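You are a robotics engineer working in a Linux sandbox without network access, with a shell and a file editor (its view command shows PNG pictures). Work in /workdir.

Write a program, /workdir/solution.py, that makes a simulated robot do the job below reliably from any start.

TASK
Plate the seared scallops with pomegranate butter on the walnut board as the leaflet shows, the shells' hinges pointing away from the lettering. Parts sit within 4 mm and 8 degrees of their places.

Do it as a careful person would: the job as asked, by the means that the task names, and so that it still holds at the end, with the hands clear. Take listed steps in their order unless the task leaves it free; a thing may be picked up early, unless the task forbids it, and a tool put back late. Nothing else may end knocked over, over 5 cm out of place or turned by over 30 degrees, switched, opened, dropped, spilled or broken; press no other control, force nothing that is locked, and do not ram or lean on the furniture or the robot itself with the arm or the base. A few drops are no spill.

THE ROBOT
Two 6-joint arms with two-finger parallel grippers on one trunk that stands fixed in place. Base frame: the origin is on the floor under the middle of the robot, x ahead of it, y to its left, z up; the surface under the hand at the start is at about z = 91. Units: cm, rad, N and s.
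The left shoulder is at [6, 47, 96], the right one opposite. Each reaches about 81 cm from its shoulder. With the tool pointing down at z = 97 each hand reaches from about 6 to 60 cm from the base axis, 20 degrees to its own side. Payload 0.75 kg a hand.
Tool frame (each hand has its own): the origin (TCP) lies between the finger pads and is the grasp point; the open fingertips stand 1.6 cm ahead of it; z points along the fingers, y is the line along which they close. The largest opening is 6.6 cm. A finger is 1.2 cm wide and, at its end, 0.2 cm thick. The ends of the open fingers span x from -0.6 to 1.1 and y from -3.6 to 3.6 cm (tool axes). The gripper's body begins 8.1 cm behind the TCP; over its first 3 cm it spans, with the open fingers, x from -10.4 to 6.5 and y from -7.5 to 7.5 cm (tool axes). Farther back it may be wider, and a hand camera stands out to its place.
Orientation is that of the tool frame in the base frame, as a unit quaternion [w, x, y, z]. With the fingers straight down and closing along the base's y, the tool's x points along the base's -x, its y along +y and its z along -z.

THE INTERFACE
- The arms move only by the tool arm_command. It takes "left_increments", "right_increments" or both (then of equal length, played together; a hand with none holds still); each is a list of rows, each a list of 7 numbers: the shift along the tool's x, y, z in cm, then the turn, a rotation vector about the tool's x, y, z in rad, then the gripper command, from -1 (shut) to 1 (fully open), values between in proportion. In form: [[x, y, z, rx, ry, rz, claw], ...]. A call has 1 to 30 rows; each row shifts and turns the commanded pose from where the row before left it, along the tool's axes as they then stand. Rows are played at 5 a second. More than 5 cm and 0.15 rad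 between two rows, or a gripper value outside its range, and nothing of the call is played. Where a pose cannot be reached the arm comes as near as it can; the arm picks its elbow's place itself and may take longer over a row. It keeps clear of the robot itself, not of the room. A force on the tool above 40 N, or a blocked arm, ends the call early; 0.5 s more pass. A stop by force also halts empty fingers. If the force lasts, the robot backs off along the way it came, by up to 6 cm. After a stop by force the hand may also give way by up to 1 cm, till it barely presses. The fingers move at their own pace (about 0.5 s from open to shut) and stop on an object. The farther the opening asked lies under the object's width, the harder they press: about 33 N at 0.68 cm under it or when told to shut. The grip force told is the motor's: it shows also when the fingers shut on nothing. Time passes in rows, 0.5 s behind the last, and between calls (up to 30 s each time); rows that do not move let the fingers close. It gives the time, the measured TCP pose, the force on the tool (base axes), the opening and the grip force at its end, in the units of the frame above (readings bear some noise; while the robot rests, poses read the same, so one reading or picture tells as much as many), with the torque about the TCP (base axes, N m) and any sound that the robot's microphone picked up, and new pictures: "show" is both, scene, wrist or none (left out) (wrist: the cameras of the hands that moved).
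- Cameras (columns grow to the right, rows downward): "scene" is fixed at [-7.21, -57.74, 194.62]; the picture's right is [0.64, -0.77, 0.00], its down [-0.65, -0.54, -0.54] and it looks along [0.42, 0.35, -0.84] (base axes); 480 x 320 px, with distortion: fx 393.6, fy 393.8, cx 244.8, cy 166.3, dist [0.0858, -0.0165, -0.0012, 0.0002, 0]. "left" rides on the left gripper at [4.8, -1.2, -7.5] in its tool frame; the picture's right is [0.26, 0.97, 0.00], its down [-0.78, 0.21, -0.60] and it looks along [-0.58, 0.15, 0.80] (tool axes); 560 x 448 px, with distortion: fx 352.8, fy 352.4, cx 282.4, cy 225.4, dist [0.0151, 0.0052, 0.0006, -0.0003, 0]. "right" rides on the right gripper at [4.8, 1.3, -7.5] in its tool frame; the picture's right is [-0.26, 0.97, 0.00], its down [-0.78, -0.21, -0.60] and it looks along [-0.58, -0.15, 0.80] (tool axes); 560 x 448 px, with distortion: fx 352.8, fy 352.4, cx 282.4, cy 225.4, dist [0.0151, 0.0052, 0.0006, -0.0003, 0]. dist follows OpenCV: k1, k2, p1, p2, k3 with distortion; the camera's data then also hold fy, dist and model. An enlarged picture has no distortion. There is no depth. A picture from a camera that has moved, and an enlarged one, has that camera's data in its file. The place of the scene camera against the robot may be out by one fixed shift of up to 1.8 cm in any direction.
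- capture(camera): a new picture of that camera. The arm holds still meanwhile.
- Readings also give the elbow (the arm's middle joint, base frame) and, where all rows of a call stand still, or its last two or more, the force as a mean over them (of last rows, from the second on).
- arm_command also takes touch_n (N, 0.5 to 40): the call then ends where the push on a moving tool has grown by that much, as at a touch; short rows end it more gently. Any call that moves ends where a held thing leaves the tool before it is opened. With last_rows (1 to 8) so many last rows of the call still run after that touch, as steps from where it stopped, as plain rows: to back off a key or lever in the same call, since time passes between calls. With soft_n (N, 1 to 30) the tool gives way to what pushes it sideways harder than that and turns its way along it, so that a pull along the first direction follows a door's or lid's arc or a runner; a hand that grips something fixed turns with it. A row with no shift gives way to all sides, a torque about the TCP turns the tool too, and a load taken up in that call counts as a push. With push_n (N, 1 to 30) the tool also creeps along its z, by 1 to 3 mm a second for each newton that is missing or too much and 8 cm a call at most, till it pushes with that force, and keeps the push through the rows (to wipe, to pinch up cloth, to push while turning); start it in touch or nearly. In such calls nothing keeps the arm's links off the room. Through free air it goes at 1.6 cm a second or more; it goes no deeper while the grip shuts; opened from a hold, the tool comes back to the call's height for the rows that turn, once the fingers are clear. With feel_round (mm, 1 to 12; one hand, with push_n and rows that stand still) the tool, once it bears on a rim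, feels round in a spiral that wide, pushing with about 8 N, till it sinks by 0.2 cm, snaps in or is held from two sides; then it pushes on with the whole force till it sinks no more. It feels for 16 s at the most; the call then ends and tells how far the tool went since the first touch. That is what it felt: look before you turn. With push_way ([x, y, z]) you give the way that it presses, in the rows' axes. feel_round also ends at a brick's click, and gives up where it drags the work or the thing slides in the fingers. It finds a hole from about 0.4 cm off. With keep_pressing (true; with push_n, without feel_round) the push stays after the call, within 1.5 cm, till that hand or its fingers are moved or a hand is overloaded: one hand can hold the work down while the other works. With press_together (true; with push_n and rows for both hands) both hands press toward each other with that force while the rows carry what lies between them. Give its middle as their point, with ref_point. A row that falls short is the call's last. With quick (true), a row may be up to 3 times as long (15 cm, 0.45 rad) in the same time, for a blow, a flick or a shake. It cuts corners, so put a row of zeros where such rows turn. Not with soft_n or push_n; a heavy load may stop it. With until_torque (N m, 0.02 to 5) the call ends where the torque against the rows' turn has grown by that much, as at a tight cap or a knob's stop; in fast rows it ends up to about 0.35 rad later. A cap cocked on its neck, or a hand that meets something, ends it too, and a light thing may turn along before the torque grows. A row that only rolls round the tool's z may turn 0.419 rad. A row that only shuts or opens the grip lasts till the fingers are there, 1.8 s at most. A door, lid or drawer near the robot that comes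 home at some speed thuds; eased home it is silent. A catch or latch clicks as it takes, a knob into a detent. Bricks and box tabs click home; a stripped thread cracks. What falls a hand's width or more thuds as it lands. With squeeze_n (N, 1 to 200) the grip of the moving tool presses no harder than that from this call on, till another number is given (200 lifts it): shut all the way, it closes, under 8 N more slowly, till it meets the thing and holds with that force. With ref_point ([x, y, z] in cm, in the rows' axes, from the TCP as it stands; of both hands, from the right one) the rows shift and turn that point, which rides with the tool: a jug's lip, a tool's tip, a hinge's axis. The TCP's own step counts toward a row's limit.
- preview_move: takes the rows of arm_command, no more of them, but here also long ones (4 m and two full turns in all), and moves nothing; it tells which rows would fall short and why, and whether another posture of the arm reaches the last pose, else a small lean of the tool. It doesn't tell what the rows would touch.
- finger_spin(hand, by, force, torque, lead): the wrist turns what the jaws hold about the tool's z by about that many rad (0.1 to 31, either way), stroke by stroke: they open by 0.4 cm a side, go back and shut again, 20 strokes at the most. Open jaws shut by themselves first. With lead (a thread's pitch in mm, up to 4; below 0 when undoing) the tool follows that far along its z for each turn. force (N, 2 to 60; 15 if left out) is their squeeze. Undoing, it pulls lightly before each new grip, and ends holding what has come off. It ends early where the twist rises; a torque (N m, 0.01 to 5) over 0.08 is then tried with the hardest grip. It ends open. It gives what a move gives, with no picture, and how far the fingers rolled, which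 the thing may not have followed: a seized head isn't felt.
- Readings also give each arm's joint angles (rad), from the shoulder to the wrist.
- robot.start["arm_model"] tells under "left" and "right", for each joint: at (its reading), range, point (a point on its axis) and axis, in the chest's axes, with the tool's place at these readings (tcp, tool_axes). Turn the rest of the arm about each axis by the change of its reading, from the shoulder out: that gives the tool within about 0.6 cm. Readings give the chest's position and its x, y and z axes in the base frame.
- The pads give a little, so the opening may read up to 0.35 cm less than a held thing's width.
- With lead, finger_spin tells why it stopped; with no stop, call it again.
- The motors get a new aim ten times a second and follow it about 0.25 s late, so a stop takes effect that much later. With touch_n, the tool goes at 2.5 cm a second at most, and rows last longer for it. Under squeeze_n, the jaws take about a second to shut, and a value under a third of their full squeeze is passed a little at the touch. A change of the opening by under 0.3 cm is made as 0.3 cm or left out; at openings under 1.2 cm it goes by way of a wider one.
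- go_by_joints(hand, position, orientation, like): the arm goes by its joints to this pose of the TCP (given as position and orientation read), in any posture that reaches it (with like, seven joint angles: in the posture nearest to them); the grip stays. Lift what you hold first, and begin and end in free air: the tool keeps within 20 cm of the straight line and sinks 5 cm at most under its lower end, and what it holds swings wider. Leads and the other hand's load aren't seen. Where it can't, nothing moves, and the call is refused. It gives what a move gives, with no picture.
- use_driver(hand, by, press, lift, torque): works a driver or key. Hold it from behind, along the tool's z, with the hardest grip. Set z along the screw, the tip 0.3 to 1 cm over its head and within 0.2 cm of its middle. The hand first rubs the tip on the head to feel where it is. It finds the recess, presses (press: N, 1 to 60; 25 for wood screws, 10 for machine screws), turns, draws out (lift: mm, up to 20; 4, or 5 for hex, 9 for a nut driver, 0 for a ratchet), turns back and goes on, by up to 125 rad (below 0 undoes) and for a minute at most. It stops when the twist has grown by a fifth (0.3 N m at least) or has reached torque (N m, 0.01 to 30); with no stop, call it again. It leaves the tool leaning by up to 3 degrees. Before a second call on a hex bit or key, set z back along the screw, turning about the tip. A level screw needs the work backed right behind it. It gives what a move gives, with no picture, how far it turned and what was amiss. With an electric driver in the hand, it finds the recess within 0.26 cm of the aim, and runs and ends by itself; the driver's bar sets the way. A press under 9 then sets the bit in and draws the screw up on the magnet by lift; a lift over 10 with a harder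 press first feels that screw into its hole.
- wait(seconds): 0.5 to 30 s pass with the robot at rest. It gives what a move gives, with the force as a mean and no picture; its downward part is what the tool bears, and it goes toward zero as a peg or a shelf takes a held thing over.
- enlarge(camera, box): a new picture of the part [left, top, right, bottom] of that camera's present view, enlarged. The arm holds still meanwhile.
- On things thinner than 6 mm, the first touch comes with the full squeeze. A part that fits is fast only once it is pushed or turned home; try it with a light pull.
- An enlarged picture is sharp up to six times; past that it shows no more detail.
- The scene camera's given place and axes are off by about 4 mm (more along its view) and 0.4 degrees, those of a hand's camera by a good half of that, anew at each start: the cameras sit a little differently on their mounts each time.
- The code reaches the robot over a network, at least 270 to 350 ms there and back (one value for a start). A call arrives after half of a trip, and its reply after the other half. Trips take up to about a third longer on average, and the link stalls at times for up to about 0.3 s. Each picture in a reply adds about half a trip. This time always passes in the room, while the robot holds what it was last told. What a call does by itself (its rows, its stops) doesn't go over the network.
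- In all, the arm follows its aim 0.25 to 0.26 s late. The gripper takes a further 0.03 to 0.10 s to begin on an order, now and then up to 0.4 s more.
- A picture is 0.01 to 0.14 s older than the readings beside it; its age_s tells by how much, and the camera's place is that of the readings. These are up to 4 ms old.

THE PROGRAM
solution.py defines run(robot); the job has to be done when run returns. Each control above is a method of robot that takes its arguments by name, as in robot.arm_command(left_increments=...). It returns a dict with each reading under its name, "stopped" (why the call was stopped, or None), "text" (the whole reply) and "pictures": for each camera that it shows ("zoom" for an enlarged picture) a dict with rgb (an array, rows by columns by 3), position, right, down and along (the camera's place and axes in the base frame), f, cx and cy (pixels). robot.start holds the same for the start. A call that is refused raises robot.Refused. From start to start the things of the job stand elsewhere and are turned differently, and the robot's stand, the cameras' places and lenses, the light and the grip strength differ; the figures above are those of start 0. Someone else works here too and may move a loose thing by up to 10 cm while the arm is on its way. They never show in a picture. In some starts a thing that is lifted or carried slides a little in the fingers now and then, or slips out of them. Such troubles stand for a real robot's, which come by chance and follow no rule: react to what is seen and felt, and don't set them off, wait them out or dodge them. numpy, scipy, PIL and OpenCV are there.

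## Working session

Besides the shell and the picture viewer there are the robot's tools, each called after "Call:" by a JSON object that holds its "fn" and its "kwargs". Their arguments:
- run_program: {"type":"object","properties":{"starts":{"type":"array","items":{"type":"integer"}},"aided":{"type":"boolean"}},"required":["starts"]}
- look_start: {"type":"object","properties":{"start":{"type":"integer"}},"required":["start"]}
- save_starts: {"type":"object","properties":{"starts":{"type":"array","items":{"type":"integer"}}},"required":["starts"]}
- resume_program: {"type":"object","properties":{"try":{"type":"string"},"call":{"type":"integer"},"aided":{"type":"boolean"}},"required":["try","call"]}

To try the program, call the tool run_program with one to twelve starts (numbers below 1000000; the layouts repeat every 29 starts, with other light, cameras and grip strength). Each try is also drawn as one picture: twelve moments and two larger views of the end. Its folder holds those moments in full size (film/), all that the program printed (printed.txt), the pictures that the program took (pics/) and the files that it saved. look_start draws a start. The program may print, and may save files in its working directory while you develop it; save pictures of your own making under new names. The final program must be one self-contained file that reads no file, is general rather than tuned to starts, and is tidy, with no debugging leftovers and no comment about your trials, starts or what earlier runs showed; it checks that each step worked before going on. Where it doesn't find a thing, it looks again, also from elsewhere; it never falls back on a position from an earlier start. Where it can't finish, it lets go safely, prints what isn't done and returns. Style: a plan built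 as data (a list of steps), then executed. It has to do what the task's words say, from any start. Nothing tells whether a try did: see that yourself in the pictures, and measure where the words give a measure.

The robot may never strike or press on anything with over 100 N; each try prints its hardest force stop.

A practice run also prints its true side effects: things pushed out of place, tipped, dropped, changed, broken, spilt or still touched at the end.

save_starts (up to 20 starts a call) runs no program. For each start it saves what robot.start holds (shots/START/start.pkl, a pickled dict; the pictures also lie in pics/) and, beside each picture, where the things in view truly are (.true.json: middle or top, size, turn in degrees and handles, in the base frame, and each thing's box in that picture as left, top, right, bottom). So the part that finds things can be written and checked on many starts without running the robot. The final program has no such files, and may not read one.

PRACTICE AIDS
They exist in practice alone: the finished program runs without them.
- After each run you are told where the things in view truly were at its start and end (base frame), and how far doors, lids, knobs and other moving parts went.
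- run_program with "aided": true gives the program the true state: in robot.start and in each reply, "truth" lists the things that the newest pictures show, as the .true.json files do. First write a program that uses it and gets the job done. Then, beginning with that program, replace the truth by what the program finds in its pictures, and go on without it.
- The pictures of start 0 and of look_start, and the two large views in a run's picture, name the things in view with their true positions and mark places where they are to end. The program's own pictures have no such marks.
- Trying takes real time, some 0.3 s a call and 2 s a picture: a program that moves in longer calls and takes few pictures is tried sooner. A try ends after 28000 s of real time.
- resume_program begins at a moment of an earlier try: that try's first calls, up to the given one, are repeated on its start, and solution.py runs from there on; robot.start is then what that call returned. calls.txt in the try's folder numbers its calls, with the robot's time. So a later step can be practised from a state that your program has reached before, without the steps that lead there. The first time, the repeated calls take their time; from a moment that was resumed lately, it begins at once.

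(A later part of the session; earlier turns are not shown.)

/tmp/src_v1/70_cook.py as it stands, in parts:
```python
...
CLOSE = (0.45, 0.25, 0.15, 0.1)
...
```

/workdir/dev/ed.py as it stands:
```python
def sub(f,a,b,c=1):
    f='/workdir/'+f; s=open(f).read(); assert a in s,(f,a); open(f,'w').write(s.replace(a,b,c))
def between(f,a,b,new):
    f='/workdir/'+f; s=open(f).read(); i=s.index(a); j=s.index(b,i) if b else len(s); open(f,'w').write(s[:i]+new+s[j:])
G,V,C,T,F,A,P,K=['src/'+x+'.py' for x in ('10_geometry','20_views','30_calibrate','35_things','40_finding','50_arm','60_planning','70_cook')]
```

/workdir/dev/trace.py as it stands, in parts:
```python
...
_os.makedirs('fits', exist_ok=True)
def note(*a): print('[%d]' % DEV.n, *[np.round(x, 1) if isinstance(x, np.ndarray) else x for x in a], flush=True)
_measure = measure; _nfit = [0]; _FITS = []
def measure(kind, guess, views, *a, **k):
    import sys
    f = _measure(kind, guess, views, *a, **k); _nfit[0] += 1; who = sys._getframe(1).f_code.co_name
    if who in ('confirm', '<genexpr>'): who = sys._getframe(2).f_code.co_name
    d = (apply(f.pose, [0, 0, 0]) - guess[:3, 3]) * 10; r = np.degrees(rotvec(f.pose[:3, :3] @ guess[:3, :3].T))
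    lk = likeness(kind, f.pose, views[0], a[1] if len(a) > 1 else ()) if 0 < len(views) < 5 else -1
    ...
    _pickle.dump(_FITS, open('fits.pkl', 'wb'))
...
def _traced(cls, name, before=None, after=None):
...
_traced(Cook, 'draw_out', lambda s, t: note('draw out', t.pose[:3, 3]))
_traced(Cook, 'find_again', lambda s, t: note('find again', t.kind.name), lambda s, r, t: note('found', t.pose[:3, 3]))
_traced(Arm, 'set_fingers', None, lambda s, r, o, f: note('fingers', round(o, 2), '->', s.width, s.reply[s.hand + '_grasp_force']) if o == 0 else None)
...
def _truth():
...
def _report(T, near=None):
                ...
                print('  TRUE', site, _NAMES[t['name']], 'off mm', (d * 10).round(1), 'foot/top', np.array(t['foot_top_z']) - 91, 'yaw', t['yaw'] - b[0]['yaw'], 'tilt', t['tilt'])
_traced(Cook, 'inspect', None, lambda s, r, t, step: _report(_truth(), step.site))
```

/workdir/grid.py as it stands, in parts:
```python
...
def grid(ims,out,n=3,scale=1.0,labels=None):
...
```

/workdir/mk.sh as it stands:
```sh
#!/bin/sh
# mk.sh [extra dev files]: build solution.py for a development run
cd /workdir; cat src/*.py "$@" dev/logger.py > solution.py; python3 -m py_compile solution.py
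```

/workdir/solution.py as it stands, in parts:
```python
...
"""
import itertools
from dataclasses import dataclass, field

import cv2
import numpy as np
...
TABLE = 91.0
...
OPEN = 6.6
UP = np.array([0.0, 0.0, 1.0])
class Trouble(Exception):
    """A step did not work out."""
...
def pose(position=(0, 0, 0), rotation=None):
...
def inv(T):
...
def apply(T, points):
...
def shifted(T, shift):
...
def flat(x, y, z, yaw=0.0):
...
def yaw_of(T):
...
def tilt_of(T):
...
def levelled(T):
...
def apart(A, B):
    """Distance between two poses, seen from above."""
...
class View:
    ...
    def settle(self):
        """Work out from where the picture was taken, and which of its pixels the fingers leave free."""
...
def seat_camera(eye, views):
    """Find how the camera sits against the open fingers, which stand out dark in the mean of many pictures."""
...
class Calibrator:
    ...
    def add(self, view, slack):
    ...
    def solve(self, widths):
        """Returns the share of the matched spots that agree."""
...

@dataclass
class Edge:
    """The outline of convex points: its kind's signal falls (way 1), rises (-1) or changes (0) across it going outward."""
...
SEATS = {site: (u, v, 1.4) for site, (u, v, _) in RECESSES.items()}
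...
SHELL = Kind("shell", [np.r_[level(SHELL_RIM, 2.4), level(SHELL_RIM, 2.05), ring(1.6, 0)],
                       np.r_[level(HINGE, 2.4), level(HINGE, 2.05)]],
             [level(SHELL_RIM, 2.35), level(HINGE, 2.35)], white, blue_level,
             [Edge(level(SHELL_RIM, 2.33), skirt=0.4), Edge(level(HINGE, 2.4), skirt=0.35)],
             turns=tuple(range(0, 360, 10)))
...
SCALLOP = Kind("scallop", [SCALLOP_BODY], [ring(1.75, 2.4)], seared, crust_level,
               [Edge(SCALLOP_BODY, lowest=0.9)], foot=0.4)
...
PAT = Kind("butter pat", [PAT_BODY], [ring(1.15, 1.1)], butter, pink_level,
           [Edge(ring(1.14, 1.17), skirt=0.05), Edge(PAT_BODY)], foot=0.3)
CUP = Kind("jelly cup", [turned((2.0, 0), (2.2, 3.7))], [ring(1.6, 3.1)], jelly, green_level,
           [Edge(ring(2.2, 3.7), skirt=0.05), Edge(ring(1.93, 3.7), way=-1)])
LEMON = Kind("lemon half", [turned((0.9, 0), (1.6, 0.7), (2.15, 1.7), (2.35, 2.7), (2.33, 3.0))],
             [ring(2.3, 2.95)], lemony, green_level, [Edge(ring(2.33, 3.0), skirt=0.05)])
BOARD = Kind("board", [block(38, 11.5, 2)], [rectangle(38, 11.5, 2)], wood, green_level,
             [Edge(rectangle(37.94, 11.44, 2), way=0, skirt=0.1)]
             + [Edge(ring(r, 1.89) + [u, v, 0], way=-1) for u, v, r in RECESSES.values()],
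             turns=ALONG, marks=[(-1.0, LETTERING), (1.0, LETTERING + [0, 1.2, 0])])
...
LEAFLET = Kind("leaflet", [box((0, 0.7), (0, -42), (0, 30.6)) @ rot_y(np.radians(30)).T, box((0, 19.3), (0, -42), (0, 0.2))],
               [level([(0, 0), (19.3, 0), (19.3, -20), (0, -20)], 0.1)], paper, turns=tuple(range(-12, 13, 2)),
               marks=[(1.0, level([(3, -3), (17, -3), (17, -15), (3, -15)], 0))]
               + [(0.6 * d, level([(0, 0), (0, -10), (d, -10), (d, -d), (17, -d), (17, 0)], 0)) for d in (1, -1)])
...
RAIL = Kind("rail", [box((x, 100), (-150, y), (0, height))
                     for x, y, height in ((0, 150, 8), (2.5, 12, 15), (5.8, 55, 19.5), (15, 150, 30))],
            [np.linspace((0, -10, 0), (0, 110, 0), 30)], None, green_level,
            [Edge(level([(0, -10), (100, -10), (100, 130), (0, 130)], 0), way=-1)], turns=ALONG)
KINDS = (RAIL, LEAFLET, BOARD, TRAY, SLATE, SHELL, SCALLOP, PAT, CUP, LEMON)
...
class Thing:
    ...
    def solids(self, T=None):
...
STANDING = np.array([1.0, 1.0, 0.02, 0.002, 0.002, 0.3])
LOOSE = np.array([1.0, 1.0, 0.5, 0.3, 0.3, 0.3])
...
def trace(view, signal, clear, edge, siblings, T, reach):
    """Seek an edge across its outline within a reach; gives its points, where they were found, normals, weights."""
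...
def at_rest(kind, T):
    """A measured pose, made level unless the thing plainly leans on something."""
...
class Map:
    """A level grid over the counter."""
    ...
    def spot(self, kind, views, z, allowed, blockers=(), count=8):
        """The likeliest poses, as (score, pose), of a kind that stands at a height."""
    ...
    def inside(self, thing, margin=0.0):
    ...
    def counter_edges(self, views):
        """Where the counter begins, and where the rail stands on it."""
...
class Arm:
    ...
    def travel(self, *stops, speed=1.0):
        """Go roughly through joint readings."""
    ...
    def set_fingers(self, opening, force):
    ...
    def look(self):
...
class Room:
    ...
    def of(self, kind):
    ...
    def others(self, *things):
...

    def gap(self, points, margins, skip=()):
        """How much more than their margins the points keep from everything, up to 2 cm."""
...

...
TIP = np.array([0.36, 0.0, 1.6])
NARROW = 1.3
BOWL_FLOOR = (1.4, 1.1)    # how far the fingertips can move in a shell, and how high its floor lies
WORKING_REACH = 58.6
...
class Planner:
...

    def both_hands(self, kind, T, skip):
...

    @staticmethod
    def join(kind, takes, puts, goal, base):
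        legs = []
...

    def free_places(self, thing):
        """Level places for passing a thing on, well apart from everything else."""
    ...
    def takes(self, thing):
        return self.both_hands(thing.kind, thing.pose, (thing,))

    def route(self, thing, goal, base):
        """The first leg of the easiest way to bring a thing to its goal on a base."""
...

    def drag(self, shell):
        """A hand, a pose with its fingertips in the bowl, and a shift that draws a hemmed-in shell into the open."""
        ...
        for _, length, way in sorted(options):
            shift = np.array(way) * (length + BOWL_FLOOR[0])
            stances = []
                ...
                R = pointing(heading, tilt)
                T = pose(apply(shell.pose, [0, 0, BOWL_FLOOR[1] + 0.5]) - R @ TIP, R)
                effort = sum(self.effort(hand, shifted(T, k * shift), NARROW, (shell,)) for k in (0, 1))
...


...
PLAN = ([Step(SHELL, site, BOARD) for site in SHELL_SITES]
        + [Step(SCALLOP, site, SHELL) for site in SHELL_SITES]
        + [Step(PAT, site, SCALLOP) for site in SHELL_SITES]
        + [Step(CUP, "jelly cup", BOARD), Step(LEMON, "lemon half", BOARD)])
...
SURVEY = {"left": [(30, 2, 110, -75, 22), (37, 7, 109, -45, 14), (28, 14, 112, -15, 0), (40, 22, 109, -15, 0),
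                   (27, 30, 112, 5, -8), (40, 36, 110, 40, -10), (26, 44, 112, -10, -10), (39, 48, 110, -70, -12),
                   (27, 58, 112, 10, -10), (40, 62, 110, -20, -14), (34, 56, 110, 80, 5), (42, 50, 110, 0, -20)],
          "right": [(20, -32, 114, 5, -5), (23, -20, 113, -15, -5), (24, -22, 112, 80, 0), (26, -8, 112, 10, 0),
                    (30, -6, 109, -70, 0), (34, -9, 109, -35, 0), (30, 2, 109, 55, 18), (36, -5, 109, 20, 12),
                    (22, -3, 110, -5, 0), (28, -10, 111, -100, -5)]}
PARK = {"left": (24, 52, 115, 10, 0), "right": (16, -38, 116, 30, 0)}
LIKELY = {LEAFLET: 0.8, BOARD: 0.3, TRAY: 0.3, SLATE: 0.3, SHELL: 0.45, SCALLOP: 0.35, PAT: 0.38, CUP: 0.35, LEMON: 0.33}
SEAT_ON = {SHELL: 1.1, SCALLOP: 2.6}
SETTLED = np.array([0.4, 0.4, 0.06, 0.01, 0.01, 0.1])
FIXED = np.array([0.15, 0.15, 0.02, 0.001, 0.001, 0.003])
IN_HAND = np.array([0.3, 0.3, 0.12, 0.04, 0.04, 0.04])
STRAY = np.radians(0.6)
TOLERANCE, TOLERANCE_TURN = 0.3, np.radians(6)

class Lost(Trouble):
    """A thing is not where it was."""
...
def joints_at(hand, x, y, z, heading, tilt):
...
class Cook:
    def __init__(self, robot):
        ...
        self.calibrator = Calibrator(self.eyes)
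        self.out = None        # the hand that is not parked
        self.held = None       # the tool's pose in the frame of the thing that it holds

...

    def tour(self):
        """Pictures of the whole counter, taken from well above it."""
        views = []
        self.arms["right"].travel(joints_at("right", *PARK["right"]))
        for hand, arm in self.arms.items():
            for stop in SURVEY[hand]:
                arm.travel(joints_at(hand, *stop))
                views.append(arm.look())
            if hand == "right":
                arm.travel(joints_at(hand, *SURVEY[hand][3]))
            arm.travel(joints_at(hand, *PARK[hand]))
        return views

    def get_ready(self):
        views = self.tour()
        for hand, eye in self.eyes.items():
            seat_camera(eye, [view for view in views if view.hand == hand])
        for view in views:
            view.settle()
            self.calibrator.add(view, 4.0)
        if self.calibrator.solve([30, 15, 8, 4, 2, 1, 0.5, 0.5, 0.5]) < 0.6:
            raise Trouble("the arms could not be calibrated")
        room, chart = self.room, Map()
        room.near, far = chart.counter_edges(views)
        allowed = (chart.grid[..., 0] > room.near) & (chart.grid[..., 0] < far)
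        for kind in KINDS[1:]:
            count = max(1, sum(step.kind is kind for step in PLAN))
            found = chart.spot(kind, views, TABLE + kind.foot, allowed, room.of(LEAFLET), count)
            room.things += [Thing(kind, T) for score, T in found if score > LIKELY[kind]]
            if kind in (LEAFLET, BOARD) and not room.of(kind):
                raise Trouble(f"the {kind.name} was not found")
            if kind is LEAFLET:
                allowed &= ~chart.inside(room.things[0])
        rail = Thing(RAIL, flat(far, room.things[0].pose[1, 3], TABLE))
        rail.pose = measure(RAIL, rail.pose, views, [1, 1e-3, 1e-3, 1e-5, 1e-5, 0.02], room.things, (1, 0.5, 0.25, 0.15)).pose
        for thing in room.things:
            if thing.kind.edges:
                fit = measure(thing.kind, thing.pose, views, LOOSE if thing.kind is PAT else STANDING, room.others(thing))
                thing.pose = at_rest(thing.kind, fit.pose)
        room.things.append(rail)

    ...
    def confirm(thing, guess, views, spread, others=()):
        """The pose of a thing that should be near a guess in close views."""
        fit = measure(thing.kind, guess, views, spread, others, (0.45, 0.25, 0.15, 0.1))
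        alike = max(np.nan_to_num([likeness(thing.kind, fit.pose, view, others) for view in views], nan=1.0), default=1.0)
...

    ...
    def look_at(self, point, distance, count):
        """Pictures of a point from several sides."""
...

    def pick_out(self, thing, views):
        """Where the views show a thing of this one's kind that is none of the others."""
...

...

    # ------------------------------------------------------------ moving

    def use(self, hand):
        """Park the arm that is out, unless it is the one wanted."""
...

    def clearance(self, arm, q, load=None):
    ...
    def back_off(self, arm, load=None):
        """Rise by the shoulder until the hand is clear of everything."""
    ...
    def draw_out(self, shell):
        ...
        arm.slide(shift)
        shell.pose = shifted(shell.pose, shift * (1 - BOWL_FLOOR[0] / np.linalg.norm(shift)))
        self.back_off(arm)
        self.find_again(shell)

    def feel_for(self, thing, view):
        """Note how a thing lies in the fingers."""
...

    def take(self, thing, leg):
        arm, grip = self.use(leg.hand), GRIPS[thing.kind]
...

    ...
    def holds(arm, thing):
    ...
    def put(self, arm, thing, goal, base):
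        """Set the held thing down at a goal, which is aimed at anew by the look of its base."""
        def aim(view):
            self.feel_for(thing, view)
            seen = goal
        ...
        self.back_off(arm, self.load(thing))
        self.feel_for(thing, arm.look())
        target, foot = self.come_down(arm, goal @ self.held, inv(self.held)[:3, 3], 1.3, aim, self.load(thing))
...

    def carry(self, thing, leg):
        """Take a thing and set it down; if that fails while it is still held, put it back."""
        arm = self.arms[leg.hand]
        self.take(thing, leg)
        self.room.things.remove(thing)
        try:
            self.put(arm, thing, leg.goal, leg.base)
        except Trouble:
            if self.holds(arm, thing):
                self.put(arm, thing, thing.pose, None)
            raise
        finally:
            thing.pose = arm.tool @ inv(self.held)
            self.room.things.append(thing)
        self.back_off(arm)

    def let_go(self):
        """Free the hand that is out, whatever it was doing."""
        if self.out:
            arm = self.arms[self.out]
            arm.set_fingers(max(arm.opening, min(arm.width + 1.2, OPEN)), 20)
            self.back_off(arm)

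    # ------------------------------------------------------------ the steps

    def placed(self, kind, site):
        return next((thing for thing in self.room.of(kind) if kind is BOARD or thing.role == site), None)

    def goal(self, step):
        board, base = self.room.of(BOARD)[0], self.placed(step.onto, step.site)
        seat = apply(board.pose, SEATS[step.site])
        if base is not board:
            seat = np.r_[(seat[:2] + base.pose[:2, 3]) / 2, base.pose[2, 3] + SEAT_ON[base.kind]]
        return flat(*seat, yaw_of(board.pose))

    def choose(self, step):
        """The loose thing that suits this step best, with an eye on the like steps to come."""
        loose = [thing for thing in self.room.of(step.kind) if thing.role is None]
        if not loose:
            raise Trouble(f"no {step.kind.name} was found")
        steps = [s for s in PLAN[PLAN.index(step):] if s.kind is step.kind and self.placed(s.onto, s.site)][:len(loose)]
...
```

```bash
cd /workdir/dev && python3 - <<'E'
from ed import *
# ---- planning
sub(P,'BOWL_FLOOR = (1.4, 1.1)    # how far the fingertips can move in a shell, and how high its floor lies','BOWL_FLOOR, BOWL_PLAY = 1.1, 0.6')
sub(P,'(length + BOWL_FLOOR[0])','(length + BOWL_PLAY)')
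sub(P,'[0, 0, BOWL_FLOOR[1] + 0.5]) - R @ TIP','[0, 0, BOWL_FLOOR + 0.05]) - R @ TIP')
sub(P,'    def drag(self','''    def aside(self, thing):
        """A leg that brings a round thing out of the way."""
        takes = self.takes(thing)
        for point, floor in sorted(self.free_places(thing), key=lambda place: np.linalg.norm(place[0] - thing.pose[:3, 3])):
            leg = self.join(thing.kind, takes, self.both_hands(thing.kind, flat(*point), (thing,)), flat(*point), floor)
            if leg:
                return leg
        raise Trouble(f"there is no room to set the {thing.kind.name} aside")

    def drag(self''')
sub(P,'''        return self.both_hands(thing.kind, thing.pose, (thing,))
''','''        bowls = [shell for shell in self.room.of(SHELL) if thing.kind is SCALLOP and apart(shell.pose, thing.pose) < 1]
        return self.both_hands(thing.kind, thing.pose, (thing, *bowls))

    def hemmed_in(self, thing):
        return (thing.kind is SHELL and thing.pose[2, 3] < TABLE + 0.8
                and all(effort > 2 for effort, _ in self.takes(thing).values()))
''')
sub(P,'''    def gap(self''','''    def on_top_of(self, thing):
        """What lies on a thing, from the top down."""
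        riders = [other for other in self.others(thing) if other.kind in (SHELL, SCALLOP, PAT, CUP, LEMON)
                  and other.pose[2, 3] > thing.pose[2, 3] + 0.8
                  and np.all(np.abs(apply(inv(thing.pose), other.pose[:3, 3])[:2]) < thing.kind.solids[0][:, :2].max(0))]
        return sorted(riders, key=lambda other: -other.pose[2, 3])

    def gap(self''')
# ---- cook
between(K,'    def tour(','    @staticmethod\n    def confirm','''    def tour(self):
        """Pictures of the whole counter from well above it; each further tour takes them from other angles."""
        self.use(None)
        self.arms["right"].travel(joints_at("right", *PARK["right"]))
        views, turn = [], next(self.turns)
        for hand, arm in self.arms.items():
            arm.opening = OPEN
            for x, y, z, heading, tilt in SURVEY[hand]:
                q = joints_at(hand, x, y, z, heading + turn, tilt)
                arm.travel(q if self.clearance(arm, q) > 1.9 else joints_at(hand, x, y, z, heading, tilt))
                views.append(arm.look())
            if hand == "right":
                arm.travel(joints_at(hand, *SURVEY[hand][3]))
            arm.travel(joints_at(hand, *PARK[hand]))
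        return views

    def get_ready(self):
        """Calibrate the arms and map the counter, with more pictures if the first ones don't suffice."""
        for tours_left in (2, 1, 0):
            try:
                return self.survey(self.calibrate(self.tour()))
            except Trouble:
                if not tours_left:
                    raise

    def calibrate(self, views):
        for hand, eye in self.eyes.items():
            seat_camera(eye, [view for view in views if view.hand == hand])
        for view in views:
            view.settle()
            self.calibrator.add(view, 4.0)
        if self.calibrator.solve([30, 15, 8, 4, 2, 1, 0.5, 0.5, 0.5]) < 0.6:
            raise Trouble("the arms could not be calibrated")
        return views

    def survey(self, views):
        room, chart = self.room, Map()
        room.things = []
        room.near, far = chart.counter_edges(views)
        allowed = (chart.grid[..., 0] > room.near) & (chart.grid[..., 0] < far)
        for kind in KINDS[1:]:
            count = max(1, sum(step.kind is kind for step in PLAN))
            found = chart.spot(kind, views, TABLE + kind.foot, allowed, room.of(LEAFLET), count)
            room.things += [Thing(kind, T) for score, T in found if score > LIKELY[kind]]
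            if kind in (LEAFLET, BOARD) and not room.of(kind):
                raise Trouble(f"the {kind.name} was not found")
            if kind is LEAFLET:
                allowed &= ~chart.inside(room.things[0])
        rail = Thing(RAIL, flat(far, room.things[0].pose[1, 3], TABLE))
        rail.pose = measure(RAIL, rail.pose, views, [1, 1e-3, 1e-3, 1e-5, 1e-5, 0.02], room.things, (1, 0.5, 0.25, 0.15)).pose
        for thing in room.things:
            if thing.kind.edges:
                fit = measure(thing.kind, thing.pose, views, LOOSE if thing.kind is PAT else STANDING, room.others(thing))
                thing.pose = at_rest(thing.kind, fit.pose)
        room.things.append(rail)

''')
sub(K,'''        self.out = None ''','''        self.turns = itertools.cycle((0, 15, -15))
        self.unsure = []       # things that have to be looked for before the work goes on
        self.out = None ''')
between(K,'    def pick_out(','    # ------------------------------------------------------------ moving','''    def pick_out(self, kind, views, thing=None):
        """Where the views show a thing of some kind that is not known, or else the given one."""
        room, chart = self.room, Map()
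        allowed = (chart.grid[..., 0] > room.near) & (chart.grid[..., 0] < room.of(RAIL)[0].pose[0, 3])
        for other in room.of(LEAFLET) + [other for other in room.of(kind) if other is not thing]:
            allowed &= ~chart.inside(other)
        heights = [kind.foot] + ([] if kind is BOARD else [BOARD.height]) + ([3.3, 5.1] if kind is PAT else [])
        found = [place for z in heights for place in chart.spot(kind, views, TABLE + z, allowed, room.of(LEAFLET), 1)]
        score, T = max(found, key=lambda place: place[0], default=(0, None))
        return T if score > LIKELY[kind] else None

    def size_up(self, thing):
        """Measure from close by a thing whose place is roughly known."""
        kind = thing.kind
        views = self.look_at(apply(thing.pose, [0, 0, kind.height / 2]), 15 if kind is BOARD else 8, 3)
        guesses = [T for T in (thing.pose, self.pick_out(kind, views, thing)) if T is not None]
        fits = [measure(kind, T, views, STANDING if kind is BOARD else LOOSE, self.room.others(thing), WIDE) for T in guesses]
        thing.pose = at_rest(kind, max(fits, key=lambda fit: fit.share).pose)

    def search(self, kind):
        """Look over the whole counter for a thing that is missing."""
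        found = self.pick_out(kind, self.tour())
        if found is None:
            raise Trouble(f"a {kind.name} is nowhere to be seen")
        self.room.things.append(Thing(kind, found))
        self.size_up(self.room.things[-1])

    def find_again(self, thing):
        """Look round its last place for a thing, then over the whole counter; forget it if it does not show."""
        last = flat(*thing.pose[:2, 3], min(thing.pose[2, 3], TABLE + BOARD.height), yaw_of(thing.pose))
        riders = self.room.on_top_of(thing) if thing.kind is BOARD else []
        thing.pose, thing.role = last, None
        found = self.pick_out(thing.kind, self.look_at(last[:3, 3], 15, 3), thing)
        if found is None:
            found = self.pick_out(thing.kind, self.tour(), thing)
        if found is None and thing.kind is BOARD:
            raise Lost(thing)
        if found is None:
            return self.room.things.remove(thing)
        thing.pose = found
        self.size_up(thing)
        for rider in riders:
            rider.pose = thing.pose @ inv(last) @ rider.pose

''')
sub(K,'others, (0.45, 0.25, 0.15, 0.1))','others, CLOSE)')
sub(K,'STRAY =','SLIPPED = np.array([0.6, 0.6, 0.6, 0.25, 0.25, 0.1])\nCLOSE, WIDE = (0.45, 0.25, 0.15, 0.1), (0.9, 0.6, 0.3, 0.15, 0.1)\nSTRAY =')
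sub(K,'TOLERANCE, TOLERANCE_TURN = 0.3, np.radians(6)','AIMED_AT, ALLOWED = (0.28, np.radians(5.5)), (0.38, np.radians(7.5))\nTRIES = 10')
sub(K,'''        shell.pose = shifted(shell.pose, shift * (1 - BOWL_FLOOR[0] / np.linalg.norm(shift)))
        self.back_off(arm)
        self.find_again(shell)
''','''        shell.pose = shifted(shell.pose, shift * (1 - BOWL_PLAY / np.linalg.norm(shift)))
        self.back_off(arm)
        self.size_up(shell)
''')
between(K,'    def feel_for(','    def take(','''    def feel_for(self, arm, thing, view):
        """Note how a thing lies in the fingers."""
        if not self.holds(arm, thing):
            raise Trouble(f"the {thing.kind.name} has slipped out")
        firm, slipped = (measure(thing.kind, view.tool @ inv(self.held), [view], spread, (), reaches)
                         for spread, reaches in ((IN_HAND, CLOSE), (SLIPPED, WIDE)))
        fit = slipped if slipped.share > firm.share + 0.25 else firm
        if fit.share > 0.4:
            self.held = inv(fit.pose) @ view.tool

''')
sub(K,'self.feel_for(thing, view)','self.feel_for(arm, thing, view)')
sub(K,'self.feel_for(thing, arm.look())','self.feel_for(arm, thing, arm.look())')
between(K,'    def carry(',None,'''    def carry(self, thing, leg):
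        """Take a thing and set it down; if that fails while it is still held, put it back."""
        arm = self.arms[leg.hand]
        self.take(thing, leg)
        thing.role = None
        self.room.things.remove(thing)
        try:
            self.put(arm, thing, leg.goal, leg.base)
        except Trouble:
            if self.holds(arm, thing):
                self.put(arm, thing, thing.pose, None)
            raise
        finally:
            thing.pose = arm.tool @ inv(self.held)
            self.room.things.append(thing)
        self.back_off(arm)
        self.inspect(thing)

    def let_go(self):
        """Free the hand that is out, whatever it was doing."""
        if self.out:
            arm = self.arms[self.out]
            arm.set_fingers(max(arm.opening, min(arm.width + 1.2, OPEN)), 20)
            self.back_off(arm)

    # ------------------------------------------------------------ the steps

    def placed(self, kind, site):
        return next((thing for thing in self.room.of(kind) if kind is BOARD or thing.role == site), None)

    def undone(self):
        return [step for step in PLAN if not self.placed(step.kind, step.site)]

    def goal(self, step):
        """The place of a step's thing: on its base, midway between the middles of that and of its site."""
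        board, base = self.room.of(BOARD)[0], self.placed(step.onto, step.site)
        seat = apply(board.pose, SEATS[step.site]) + UP * STACK[step.onto]
        if base not in (None, board):
            seat[:2] = (seat[:2] + base.pose[:2, 3]) / 2
        return flat(*seat, yaw_of(board.pose))

    def in_place(self, thing, step, limits):
        off = inv(self.goal(step)) @ thing.pose
        turn = max(tilt_of(off), 0 if thing.kind.round else abs(yaw_of(off)))
        return np.linalg.norm(off[:2, 3]) < limits[0] and abs(off[2, 3]) < 0.35 and turn < limits[1]

    def choose(self, step):
        """The loose thing that lies at this step's site, or else suits it best with an eye on the steps to come."""
        loose = [thing for thing in self.room.of(step.kind) if thing.role is None]
        nearest = min(loose, key=lambda thing: apart(thing.pose, self.goal(step)))
        if len(loose) == 1 or apart(nearest.pose, self.goal(step)) < SHELL.radius + step.kind.radius:
            return nearest
        steps = [s for s in self.undone() if s.kind is step.kind and self.placed(s.onto, s.site)][:len(loose)]
        takes = [self.planner.takes(thing) for thing in loose]
        costs = []
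        for s in steps:
            goal, base = self.goal(s), self.placed(s.onto, s.site)
            puts = self.planner.both_hands(s.kind, goal, (base,) if base.kind is SHELL else ())
            legs = [self.planner.join(s.kind, ways, puts, goal, base) for ways in takes]
            costs.append([min(leg.cost, 9) if leg else 9 for leg in legs])
        order = min(itertools.permutations(range(len(loose)), len(steps)), key=lambda o: sum(c[i] for c, i in zip(costs, o)))
        return loose[order[0]]

    def inspect(self, top):
        """Measure a thing, what it lies on and the board, and note what has left its place."""
        room, board = self.room, self.room.of(BOARD)[0]
        views = self.look_at(apply(top.pose, [0, 0, top.kind.height / 2]), 8, 2)
        if top in room.on_top_of(board):
            board.pose = levelled(self.confirm(board, board.pose, views, FIXED, room.others(board)))
        top.pose = at_rest(top.kind, self.confirm(top, top.pose, views, LOOSE * 0.5, room.others(top)))
        for step in PLAN:
            thing = self.placed(step.kind, step.site)
            if thing and apart(thing.pose, top.pose) < 2:
                if thing is not top:
                    spread = LOOSE * 0.3 if thing.kind is SHELL else SETTLED
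                    thing.pose = at_rest(thing.kind, self.confirm(thing, thing.pose, views, spread, room.others(thing)))
                if not self.in_place(thing, step, ALLOWED):
                    thing.role = None

    def advance(self, step, limits):
        """Make one move toward a step's end."""
        if all(thing.role for thing in self.room.of(step.kind)):
            self.search(step.kind)
        thing = self.choose(step)
        riders = self.room.on_top_of(thing)
        if self.in_place(thing, step, limits):
            thing.role, thing.pose[2, 3] = step.site, self.goal(step)[2, 3]
            return
        self.unsure = (riders or [thing])[:1]
        if riders:
            self.carry(riders[0], self.planner.aside(riders[0]))
        elif self.planner.hemmed_in(thing):
            self.draw_out(thing)
        else:
            self.carry(thing, self.planner.route(thing, self.goal(step), self.placed(step.onto, step.site)))
        self.unsure = []

    def persist(self, action, *arguments):
        """Do something once all is known to be where it is thought; after a mishap, get ready for another try."""
        try:
            while self.unsure:
                self.find_again(self.unsure[-1])
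                self.unsure.pop()
            action(*arguments)
        except Trouble as trouble:
            print(f"Trying again: {trouble}.")
            if isinstance(trouble, Lost) and trouble.thing not in self.unsure:
                self.unsure.append(trouble.thing)
            self.let_go()

    def work(self):
        """Go on with the first step that is not done, until none is left."""
        tries = Counter()
        while self.undone():
            step = self.undone()[0]
            tries[step] += 1
            if tries[step] > TRIES:
                raise Trouble(f"the {step.kind.name} does not get to its place")
            self.persist(self.advance, step, AIMED_AT if tries[step] < TRIES // 2 else ALLOWED)

    def review(self):
        """Look at the top of each site once more."""
        for step in {step.site: step for step in PLAN}.values():
            thing = self.placed(step.kind, step.site)
            if thing:
                self.persist(self.inspect, thing)
        self.persist(self.use, None)


def run(robot):
    cook = Cook(robot)
    try:
        cook.get_ready()
        for _ in range(3):
            cook.work()
            cook.review()
            if not cook.undone():
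                break
    except (Trouble, robot.Refused) as trouble:
        print(f"Stopping: {trouble}.")
        with suppress(Trouble, robot.Refused):
            cook.let_go()
            cook.use(None)
    for step in cook.undone():
        print(f"Not done: the {step.kind.name} at the place of {step.site}.")
''')
sub(K,'SEAT_ON = {SHELL: 1.1, SCALLOP: 2.6}','STACK = {BOARD: 0.0, SHELL: BOWL_FLOOR, SCALLOP: BOWL_FLOOR + SCALLOP.height}')
sub(K,'@dataclass\nclass Step','@dataclass(frozen=True)\nclass Step')
sub(G,'import itertools\n','import itertools\nfrom collections import Counter\nfrom contextlib import suppress\n')
f='dev/trace.py'
sub(f,"_traced(Cook, 'inspect', None, lambda s, r, t, step: _report(_truth(), step.site))","""def _insp(s, r, top):
    for step in PLAN:
        for t in s.room.of(step.kind):
            o = inv(s.goal(step)) @ t.pose
            if apart(t.pose, top.pose) < 2 and np.linalg.norm(o[:2, 3]) < 2:
                note('seen', step.site, t.kind.name, o[:3, 3] * 10, 'tilt %.1f' % np.degrees(tilt_of(o)), '' if t.kind.round else 'yaw %.1f' % np.degrees(yaw_of(o)))
                if t is top: site = step.site; _report(_truth(), site)
_traced(Cook, 'inspect', None, _insp)
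_traced(Cook, 'review', lambda s: note('REVIEW'))
_traced(Cook, 'tour', lambda s: note('TOUR'))
_traced(Cook, 'size_up', None, lambda s, r, t: note('sized up', t.kind.name, t.pose[:3, 3], 'tilt %.1f yaw %.1f' % tuple(np.degrees([tilt_of(t.pose), yaw_of(t.pose)]))))
_run0 = run
def run(robot):
    _run0(robot); print('=== END'); print('.' * 1400)
    print(*[l for l in _SUM], sep='\\n'); T = robot.capture(camera='scene').get('truth')
    if T: _report(T)
""")
sub(f,"def note(*a): print('[%d]' % DEV.n, *[np.round(x, 1) if isinstance(x, np.ndarray) else x for x in a], flush=True)","""_SUM = []; _print = print
def print(*a, **k):
    if a and isinstance(a[0], str) and a[0].startswith(('Trying', 'Stopping', 'Not done')): _SUM.append('[%d] ' % DEV.n + a[0])
    _print(*a, **k)
def note(*a): print('[%d]' % DEV.n, *[np.round(x, 1) if isinstance(x, np.ndarray) else x for x in a], flush=True)""")
sub(f,"print('=== END'); print('.' * 1400)","print('=== END')")
sub(f,"lambda s, r, t: note('found', t.pose[:3, 3]))","None)")
sub(f,"if who in ('confirm', '<genexpr>')","if who in ('confirm', '<genexpr>', '<listcomp>')")
E
cd ..; ./mk.sh dev/trace.py; python3 -m pyflakes solution.py 2>/dev/null | head
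```

```text
(no output)
```

Call:
{"fn": "run_program", "kwargs": {"starts": [1,12,14], "aided": true}}

```text
start 1: the program ran to its end; ended at 1266 s after 557 calls; force stops 0; side effects: none; picture: runs/018_start1/film.png
truly, at the start (base frame, cm): walnut serving board middle [42.4, 11.0, 92.0], turned -91.0 degrees; shell dish middle [44.5, 38.6, 92.2], turned -157.0 degrees; seared king scallop middle [30.5, 26.2, 92.7], turned -90.0 degrees; pomegranate butter pat middle [29.4, -18.4, 91.6], turned 137.0 degrees; shell dish middle [31.9, 40.3, 92.2], turned -128.0 degrees; seared king scallop middle [30.5, 19.0, 92.7], turned -20.0 degrees; pomegranate butter pat middle [26.9, -12.6, 92.1], turned 30.0 degrees; shell dish middle [29.5, 52.0, 92.2], turned 92.0 degrees; seared king scallop middle [30.5, 11.8, 92.7], turned 50.0 degrees; pomegranate butter pat middle [25.3, 4.8, 91.6], turned -57.0 degrees; pomegranate jelly cup middle [48.1, -17.3, 92.8], turned -93.0 degrees; lemon half middle [40.8, -13.6, 92.5], turned -180.0 degrees; steel resting tray middle [30.5, 19.0, 91.4], turned -90.0 degrees; butter slate middle [30.5, -4.3, 91.3], turned -90.0 degrees; measuring jug middle [62.5, -21.0, 98.2], turned 20.0 degrees; leaflet middle [40.4, -45.0, 104.3], turned -90.0 degrees
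truly, at the end (base frame, cm): walnut serving board middle [42.4, 11.0, 92.0], turned -91.0 degrees; shell dish middle [43.1, 7.8, 93.6], turned -88.0 degrees; seared king scallop middle [43.1, 25.2, 94.8], turned -95.0 degrees; pomegranate butter pat middle [42.7, 7.9, 96.7], turned -180.0 degrees; shell dish middle [43.4, 25.2, 93.6], turned -92.0 degrees; seared king scallop middle [43.0, 16.6, 94.8], turned -11.0 degrees; pomegranate butter pat middle [42.8, 25.3, 96.7], turned 89.0 degrees; shell dish middle [43.4, 16.6, 93.6], turned -91.0 degrees; seared king scallop middle [42.8, 7.8, 94.8], turned 57.0 degrees; pomegranate butter pat middle [42.9, 16.5, 96.7], turned -29.0 degrees; pomegranate jelly cup middle [44.5, 0.5, 94.2], turned 7.0 degrees; lemon half middle [40.0, -4.7, 93.9], turned -135.0 degrees; leaflet middle [40.4, -45.0, 104.3], turned -90.0 degrees; steel resting tray middle [30.5, 19.0, 91.4], turned -90.0 degrees; butter slate middle [30.5, -4.3, 91.3], turned -90.0 degrees
truly, parts that move: salt mill head turns from 0 (shut) to 360 (open) degrees: 0 at the start, 0 to 0 on the way, 0 at the end; pepper mill head turns from 0 (shut) to 360 (open) degrees: -0 at the start, -0 to -0 on the way, -0 at the end
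    fit165 inspect board at [42.05 11.24 90.95] d [-0.4 -0.5  0. ] r [-0.  -0.  -0.1] tilt 0.0 share 0.98 n 88 like 0.86
    fit166 inspect butter pat at [42.53  8.13 96.26] d [ 0.8 -0.5  1.9] r [-0.  -6.4 -0. ] tilt 6.4 share 0.79 n 154 like 0.99
    fit167 inspect shell at [42.54  8.1  92.51] d [-0.4 -0.2  0.1] r [ 0.2 -0.4 -0.1] tilt 0.4 share 0.98 n 190 like 0.63
    fit168 inspect scallop at [42.49  8.09 93.43] d [-0.  -0.4  0. ] r [ 0. -0.  0.] tilt 0.0 share 0.70 n 98 like 0.87
[547] seen shell 3 shell [ 0.1 -0.9  1.5] tilt 0.0 yaw 2.5
[547] seen shell 3 scallop [ 0.1 -0.8 -0.2] tilt 0.0 
[547] seen shell 3 butter pat [-0.3 -1.3  2. ] tilt 0.0 
  TRUE shell 3 shell off mm [ 0.7 -1.1] foot/top [1.4 3.8] yaw 3.0 tilt 0
  TRUE shell 3 pat off mm [-0.4 -2.3] foot/top [5.1 6.3] yaw -89.0 tilt 0
  TRUE shell 3 scallop off mm [ 0.6 -1.2] foot/top [2.5 5.1] yaw 148.0 tilt 0
    fit169 inspect board at [42.06 11.27 90.96] d [0.1 0.3 0. ] r [-0. -0. -0.] tilt 0.0 share 0.78 n 98 like 0.90
    fit170 inspect jelly cup at [44.28  0.75 92.32] d [-0.3  1.2 -0.4] r [ 0.3 -0.7 -0. ] tilt 0.7 share 0.87 n 236 like 0.97
[551] seen jelly cup jelly cup [-1.   0.2 -0.4] tilt 0.0 
  TRUE jelly cup cup off mm [-1.7  0.7] foot/top [1.4 5.1] yaw 98.0 tilt 0
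    fit171 inspect board at [42.06 11.29 90.96] d [-0.   0.2  0. ] r [-0. -0.  0.] tilt 0.0 share 0.97 n 77 like 0.92
    fit172 inspect lemon half at [39.82 -4.4  92.47] d [-0.3  0.3  1.2] r [-0.6 -0.7 -0. ] tilt 0.9 share 0.81 n 134 like 0.76
[555] seen lemon half lemon half [ 0.5 -0.3  1.1] tilt 0.0 
  TRUE lemon half lemon off mm [1.2 0.6] foot/top [1.4 4.4] yaw -44.0 tilt 0
=== END

  TRUE shell 3 shell off mm [ 0.7 -1.1] foot/top [1.4 3.8] yaw 3.0 tilt 0
  TRUE shell 1 scallop off mm [ 1.  -1.3] foot/top [2.5 5.1] yaw -4.0 tilt 0
  TRUE shell 3 pat off mm [-0.4 -2.3] foot/top [5.1 6.3] yaw -89.0 tilt 0
  TRUE shell 1 shell off mm [ 0.9 -1.2] foot/top [1.4 3.8] yaw -1.0 tilt 0
  TRUE shell 2 scallop off mm [-0.2 -0.8] foot/top [2.5 5.1] yaw 80.0 tilt 0
  TRUE shell 1 pat off mm [ 0.1 -4.3] foot/top [5.1 6.3] yaw 180.0 tilt 0
  TRUE shell 2 shell off mm [-0.3  0.3] foot/top [1.4 3.8] yaw 0.0 tilt 0
  TRUE shell 3 scallop off mm [ 0.6 -1.2] foot/top [2.5 5.1] yaw 148.0 tilt 0
  TRUE shell 2 pat off mm [ 0.8 -1.8] foot/top [5.1 6.3] yaw 62.0 tilt 0
  TRUE jelly cup cup off mm [-1.7  0.7] foot/top [1.4 5.1] yaw 98.0 tilt 0
  TRUE lemon half lemon off mm [1.2 0.6] foot/top [1.4 4.4] yaw -44.0 tilt 0
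real s 567 calls 557

start 12: the program ran to its end; ended at 1138 s after 486 calls; force stops 0; side effects: none; picture: runs/018_start12/film.png
truly, at the start (base frame, cm): walnut serving board middle [54.2, 11.5, 92.0], turned -94.0 degrees; shell dish middle [55.2, 39.0, 92.2], turned -89.0 degrees; seared king scallop middle [39.8, 26.6, 92.7], turned -92.0 degrees; pomegranate butter pat middle [42.3, -6.2, 92.3], turned 54.0 degrees; shell dish middle [40.6, 37.2, 92.2], turned -105.0 degrees; seared king scallop middle [39.5, 19.4, 92.7], turned -22.0 degrees; pomegranate butter pat middle [35.9, 4.9, 91.6], turned 131.0 degrees; shell dish middle [51.5, 54.5, 92.2], turned -73.0 degrees; seared king scallop middle [39.2, 12.2, 92.7], turned 48.0 degrees; pomegranate butter pat middle [50.2, -18.7, 91.6], turned 65.0 degrees; pomegranate jelly cup middle [38.2, -18.4, 92.8], turned 20.0 degrees; lemon half middle [56.5, -13.0, 92.5], turned -12.0 degrees; steel resting tray middle [39.5, 19.4, 91.4], turned -92.0 degrees; butter slate middle [39.8, -4.6, 91.3], turned -88.0 degrees; leaflet middle [49.7, -45.4, 104.3], turned -93.0 degrees
truly, at the end (base frame, cm): walnut serving board middle [54.2, 11.5, 92.0], turned -94.0 degrees; shell dish middle [54.9, 8.3, 93.6], turned -93.0 degrees; seared king scallop middle [55.7, 25.7, 94.8], turned -70.0 degrees; pomegranate butter pat middle [55.0, 17.0, 96.7], turned 93.0 degrees; shell dish middle [56.1, 25.7, 93.6], turned -94.0 degrees; seared king scallop middle [54.9, 17.0, 94.8], turned -27.0 degrees; pomegranate butter pat middle [55.9, 25.7, 96.7], turned -180.0 degrees; shell dish middle [55.5, 16.9, 93.6], turned -95.0 degrees; seared king scallop middle [54.5, 8.1, 94.8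], turned 53.0 degrees; pomegranate butter pat middle [54.4, 8.2, 96.7], turned -2.0 degrees; pomegranate jelly cup middle [55.7, 0.7, 94.2], turned 32.0 degrees; lemon half middle [50.8, -4.0, 93.9], turned 29.0 degrees; leaflet middle [49.7, -45.4, 104.3], turned -93.0 degrees; steel resting tray middle [39.5, 19.4, 91.4], turned -92.0 degrees
truly, parts that move: salt mill head turns from 0 (shut) to 360 (open) degrees: 0 at the start, 0 to 0 on the way, 0 at the end; pepper mill head turns from 0 (shut) to 360 (open) degrees: -0 at the start, -0 to -0 on the way, -0 at the end; steel roll-top box lid turns from 0 (shut) to 78 (open) degrees: -0 at the start, -0 to -0 on the way, -0 at the end
w -1.0 tilt 0
    fit138 inspect board at [54.54 11.42 91.01] d [ 0.   0.1 -0.1] r [-0. -0. -0.] tilt 0.0 share 0.89 n 100 like 0.96
    fit139 inspect butter pat at [54.79  8.13 96.1 ] d [ 0.6 -0.4 -0.1] r [-2.8 -4.6 -0. ] tilt 5.4 share 0.65 n 154 like 0.99
    fit140 inspect shell at [54.9   8.24 92.46] d [-0.1  0.2 -0.1] r [-0.3  0.2 -0.2] tilt 0.4 share 1.00 n 221 like 0.54
    fit141 inspect scallop at [54.76  8.14 93.47] d [-0.5  0.5 -0.1] r [-0.  0.  0.] tilt 0.0 share 0.79 n 92 like 0.89
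[475] seen shell 3 shell [-0.   0.3  0.5] tilt 0.0 yaw 1.3
[475] seen shell 3 scallop [ 1.2 -1.3 -0.4] tilt 0.0 
[475] seen shell 3 butter pat [ 0.3 -1.1 -0.2] tilt 0.0 
  TRUE shell 3 shell off mm [0.2 0.5] foot/top [1.4 3.8] yaw 1.0 tilt 0
  TRUE shell 3 scallop off mm [ 2.4 -0.4] foot/top [2.5 5.1] yaw 147.0 tilt 0
  TRUE shell 3 pat off mm [ 1.5 -1.5] foot/top [5.1 6.3] yaw 92.0 tilt 0
    fit142 inspect board at [54.5  11.44 91.01] d [-0.4  0.2 -0. ] r [ 0.  0. -0.] tilt 0.0 share 0.86 n 56 like 0.97
    fit143 inspect jelly cup at [56.08  0.62 92.31] d [ 1.2  0.9 -1.1] r [-0.  -0.7  0. ] tilt 0.7 share 0.98 n 236 like 0.76
[480] seen jelly cup jelly cup [ 0.3  1.4 -1. ] tilt 0.0 
  TRUE jelly cup cup off mm [0.4 0.4] foot/top [1.4 5.1] yaw 126.0 tilt 0
    fit144 inspect board at [54.54 11.46 91.01] d [ 0.4  0.2 -0. ] r [0. 0. 0.] tilt 0.0 share 0.94 n 85 like 0.98
    fit145 inspect lemon half at [51.05 -4.04 92.46] d [0.5 0.4 0.4] r [-0.1 -0.2  0. ] tilt 0.2 share 1.00 n 134 like 0.91
[484] seen lemon half lemon half [ 0.9 -1.2  0.5] tilt 0.0 
  TRUE lemon half lemon off mm [ 0.8 -1.2] foot/top [1.4 4.4] yaw 123.0 tilt 0
=== END

  TRUE shell 3 shell off mm [0.2 0.5] foot/top [1.4 3.8] yaw 1.0 tilt 0
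  TRUE shell 1 scallop off mm [ 0.4 -0.7] foot/top [2.5 5.1] yaw 24.0 tilt 0
  TRUE shell 2 pat off mm [ 0.5 -1.7] foot/top [5.1 6.3] yaw 187.0 tilt 0
  TRUE shell 1 shell off mm [0.1 0.3] foot/top [1.4 3.8] yaw 0.0 tilt 0
  TRUE shell 2 scallop off mm [ 0.5 -2.7] foot/top [2.5 5.1] yaw 67.0 tilt 0
  TRUE shell 1 pat off mm [0.3 1.3] foot/top [5.1 6.3] yaw -86.0 tilt 0
  TRUE shell 2 shell off mm [1.1 0.5] foot/top [1.4 3.8] yaw -1.0 tilt 0
  TRUE shell 3 scallop off mm [ 2.4 -0.4] foot/top [2.5 5.1] yaw 147.0 tilt 0
  TRUE shell 3 pat off mm [ 1.5 -1.5] foot/top [5.1 6.3] yaw 92.0 tilt 0
  TRUE jelly cup cup off mm [0.4 0.4] foot/top [1.4 5.1] yaw 126.0 tilt 0
  TRUE lemon half lemon off mm [ 0.8 -1.2] foot/top [1.4 4.4] yaw 123.0 tilt 0
real s 502 calls 486

start 14: the program ran to its end; ended at 1221 s after 516 calls; force stops 0; side effects: none; picture: runs/018_start14/film.png
truly, at the start (base frame, cm): walnut serving board middle [50.3, 15.5, 92.0], turned -91.0 degrees; shell dish middle [51.8, 42.0, 92.2], turned -72.0 degrees; seared king scallop middle [34.6, 31.0, 92.7], turned -80.0 degrees; pomegranate butter pat middle [33.1, -14.2, 91.6], turned -67.0 degrees; shell dish middle [36.8, 44.5, 92.2], turned -131.0 degrees; seared king scallop middle [35.8, 23.9, 92.7], turned -10.0 degrees; pomegranate butter pat middle [38.2, -0.3, 92.3], turned 138.0 degrees; shell dish middle [39.7, 60.1, 92.2], turned 89.0 degrees; seared king scallop middle [37.0, 16.8, 92.7], turned 60.0 degrees; pomegranate butter pat middle [35.3, -8.9, 92.0], turned 21.0 degrees; pomegranate jelly cup middle [51.1, -12.3, 92.8], turned 179.0 degrees; lemon half middle [43.1, -13.0, 92.5], turned -87.0 degrees; butter slate middle [35.5, 0.7, 91.3], turned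 -90.0 degrees; steel resting tray middle [35.8, 23.9, 91.4], turned -80.0 degrees; leaflet middle [42.9, -39.6, 104.3], turned -91.0 degrees; measuring jug middle [67.5, -16.0, 98.2], turned 20.0 degrees
truly, at the end (base frame, cm): walnut serving board middle [50.3, 15.6, 92.0], turned -91.0 degrees; shell dish middle [51.4, 29.8, 93.6], turned -91.0 degrees; seared king scallop middle [50.9, 21.0, 94.8], turned -52.0 degrees; pomegranate butter pat middle [50.6, 12.4, 96.7], turned -25.0 degrees; shell dish middle [51.3, 21.1, 93.6], turned -91.0 degrees; seared king scallop middle [51.0, 29.6, 94.8], turned 24.0 degrees; pomegranate butter pat middle [51.0, 29.7, 96.7], turned 167.0 degrees; shell dish middle [51.2, 12.3, 93.6], turned -90.0 degrees; seared king scallop middle [50.7, 12.4, 94.8], turned 68.0 degrees; pomegranate butter pat middle [51.0, 21.1, 96.7], turned 39.0 degrees; pomegranate jelly cup middle [52.5, 5.0, 94.2], turned -91.0 degrees; lemon half middle [47.8, 0.0, 93.9], turned 11.0 degrees; leaflet middle [42.9, -39.6, 104.3], turned -91.0 degrees; steel resting tray middle [35.8, 23.9, 91.4], turned -80.0 degrees
truly, parts that move: salt mill head turns from 0 (shut) to 360 (open) degrees: 0 at the start, 0 to 0 on the way, 0 at the end; pepper mill head turns from 0 (shut) to 360 (open) degrees: -0 at the start, -0 to -0 on the way, -0 at the end; steel roll-top box lid turns from 0 (shut) to 78 (open) degrees: -0 at the start, -0 to -0 on the way, -0 at the end
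[-3.3 -1.5  0. ] tilt 3.6 share 0.77 n 154 like 0.99
    fit141 inspect shell at [50.49 12.45 92.51] d [0.1 0.2 0.1] r [ 1.  -0.2  0.3] tilt 1.0 share 0.92 n 216 like 0.33
    fit142 inspect scallop at [50.19 12.47 93.47] d [-0.1 -0.1 -0.2] r [-0. -0.  0.] tilt 0.0 share 0.86 n 91 like 0.85
[503] seen shell 3 shell [1.5 0.5 1. ] tilt 0.0 yaw 0.3
[503] seen shell 3 scallop [ 0.2 -2.7 -0.4] tilt 0.0 
[503] seen shell 3 butter pat [ 0.  -1.8  0.5] tilt 0.0 
  TRUE shell 3 pat off mm [ 0.6 -2.2] foot/top [5.1 6.3] yaw 66.0 tilt 0
  TRUE shell 3 shell off mm [1.6 0.9] foot/top [1.4 3.8] yaw 1.0 tilt 0
  TRUE shell 3 scallop off mm [ 0.6 -1.2] foot/top [2.5 5.1] yaw 159.0 tilt 0
    fit143 inspect board at [49.83 15.66 91.02] d [-0.3 -0.3  0.1] r [-0. -0. -0.] tilt 0.0 share 0.95 n 91 like 0.91
    fit144 inspect jelly cup at [52.08  5.12 92.39] d [-0.1 -0.1 -0.2] r [-0.1  0.2 -0. ] tilt 0.2 share 0.93 n 236 like 0.93
[508] seen jelly cup jelly cup [-1.   0.8 -0.3] tilt 0.0 
  TRUE jelly cup cup off mm [-0.7  1.7] foot/top [1.4 5.1] yaw 0.0 tilt 0
    fit145 inspect board at [49.82 15.68 91.02] d [-0.1  0.2  0. ] r [-0. -0. -0.] tilt 0.0 share 0.95 n 110 like 0.96
    fit146 inspect lemon half at [47.36  0.08 92.56] d [-0.6  0.5  1.5] r [-0.1  0.7  0. ] tilt 0.7 share 0.99 n 134 like 0.96
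[513] seen lemon half lemon half [-0.1 -1.9  1.4] tilt 0.0 
  TRUE lemon half lemon off mm [ 0.2 -0.4] foot/top [1.4 4.4] yaw 102.0 tilt 0
=== END
[169] Trying again: the left arm was stopped: stopped in row 6 (left hand): the held thing left the tool; the commanded pose is now the measured one.
[446] Trying again: the jelly cup is not where it was.
  TRUE shell 1 shell off mm [ 0.9 -0.2] foot/top [1.4 3.8] yaw 0.0 tilt 0
  TRUE shell 2 scallop off mm [ 1.8 -0.7] foot/top [2.5 5.1] yaw 39.0 tilt 0
  TRUE shell 3 pat off mm [ 0.6 -2.2] foot/top [5.1 6.3] yaw 66.0 tilt 0
  TRUE shell 2 shell off mm [0.7 0.3] foot/top [1.4 3.8] yaw 0.0 tilt 0
  TRUE shell 1 scallop off mm [ 3.  -1.2] foot/top [2.5 5.1] yaw 115.0 tilt 0
  TRUE shell 1 pat off mm [ 2.  -1.3] foot/top [5.1 6.3] yaw 258.0 tilt 0
  TRUE shell 3 shell off mm [1.6 0.9] foot/top [1.4 3.8] yaw 1.0 tilt 0
  TRUE shell 3 scallop off mm [ 0.6 -1.2] foot/top [2.5 5.1] yaw 159.0 tilt 0
  TRUE shell 2 pat off mm [0.8 0.2] foot/top [5.1 6.3] yaw 130.0 tilt 0
  TRUE jelly cup cup off mm [-0.7  1.7] foot/top [1.4 5.1] yaw 0.0 tilt 0
  TRUE lemon half lemon off mm [ 0.2 -0.4] foot/top [1.4 4.4] yaw 102.0 tilt 0
real s 564 calls 516
```

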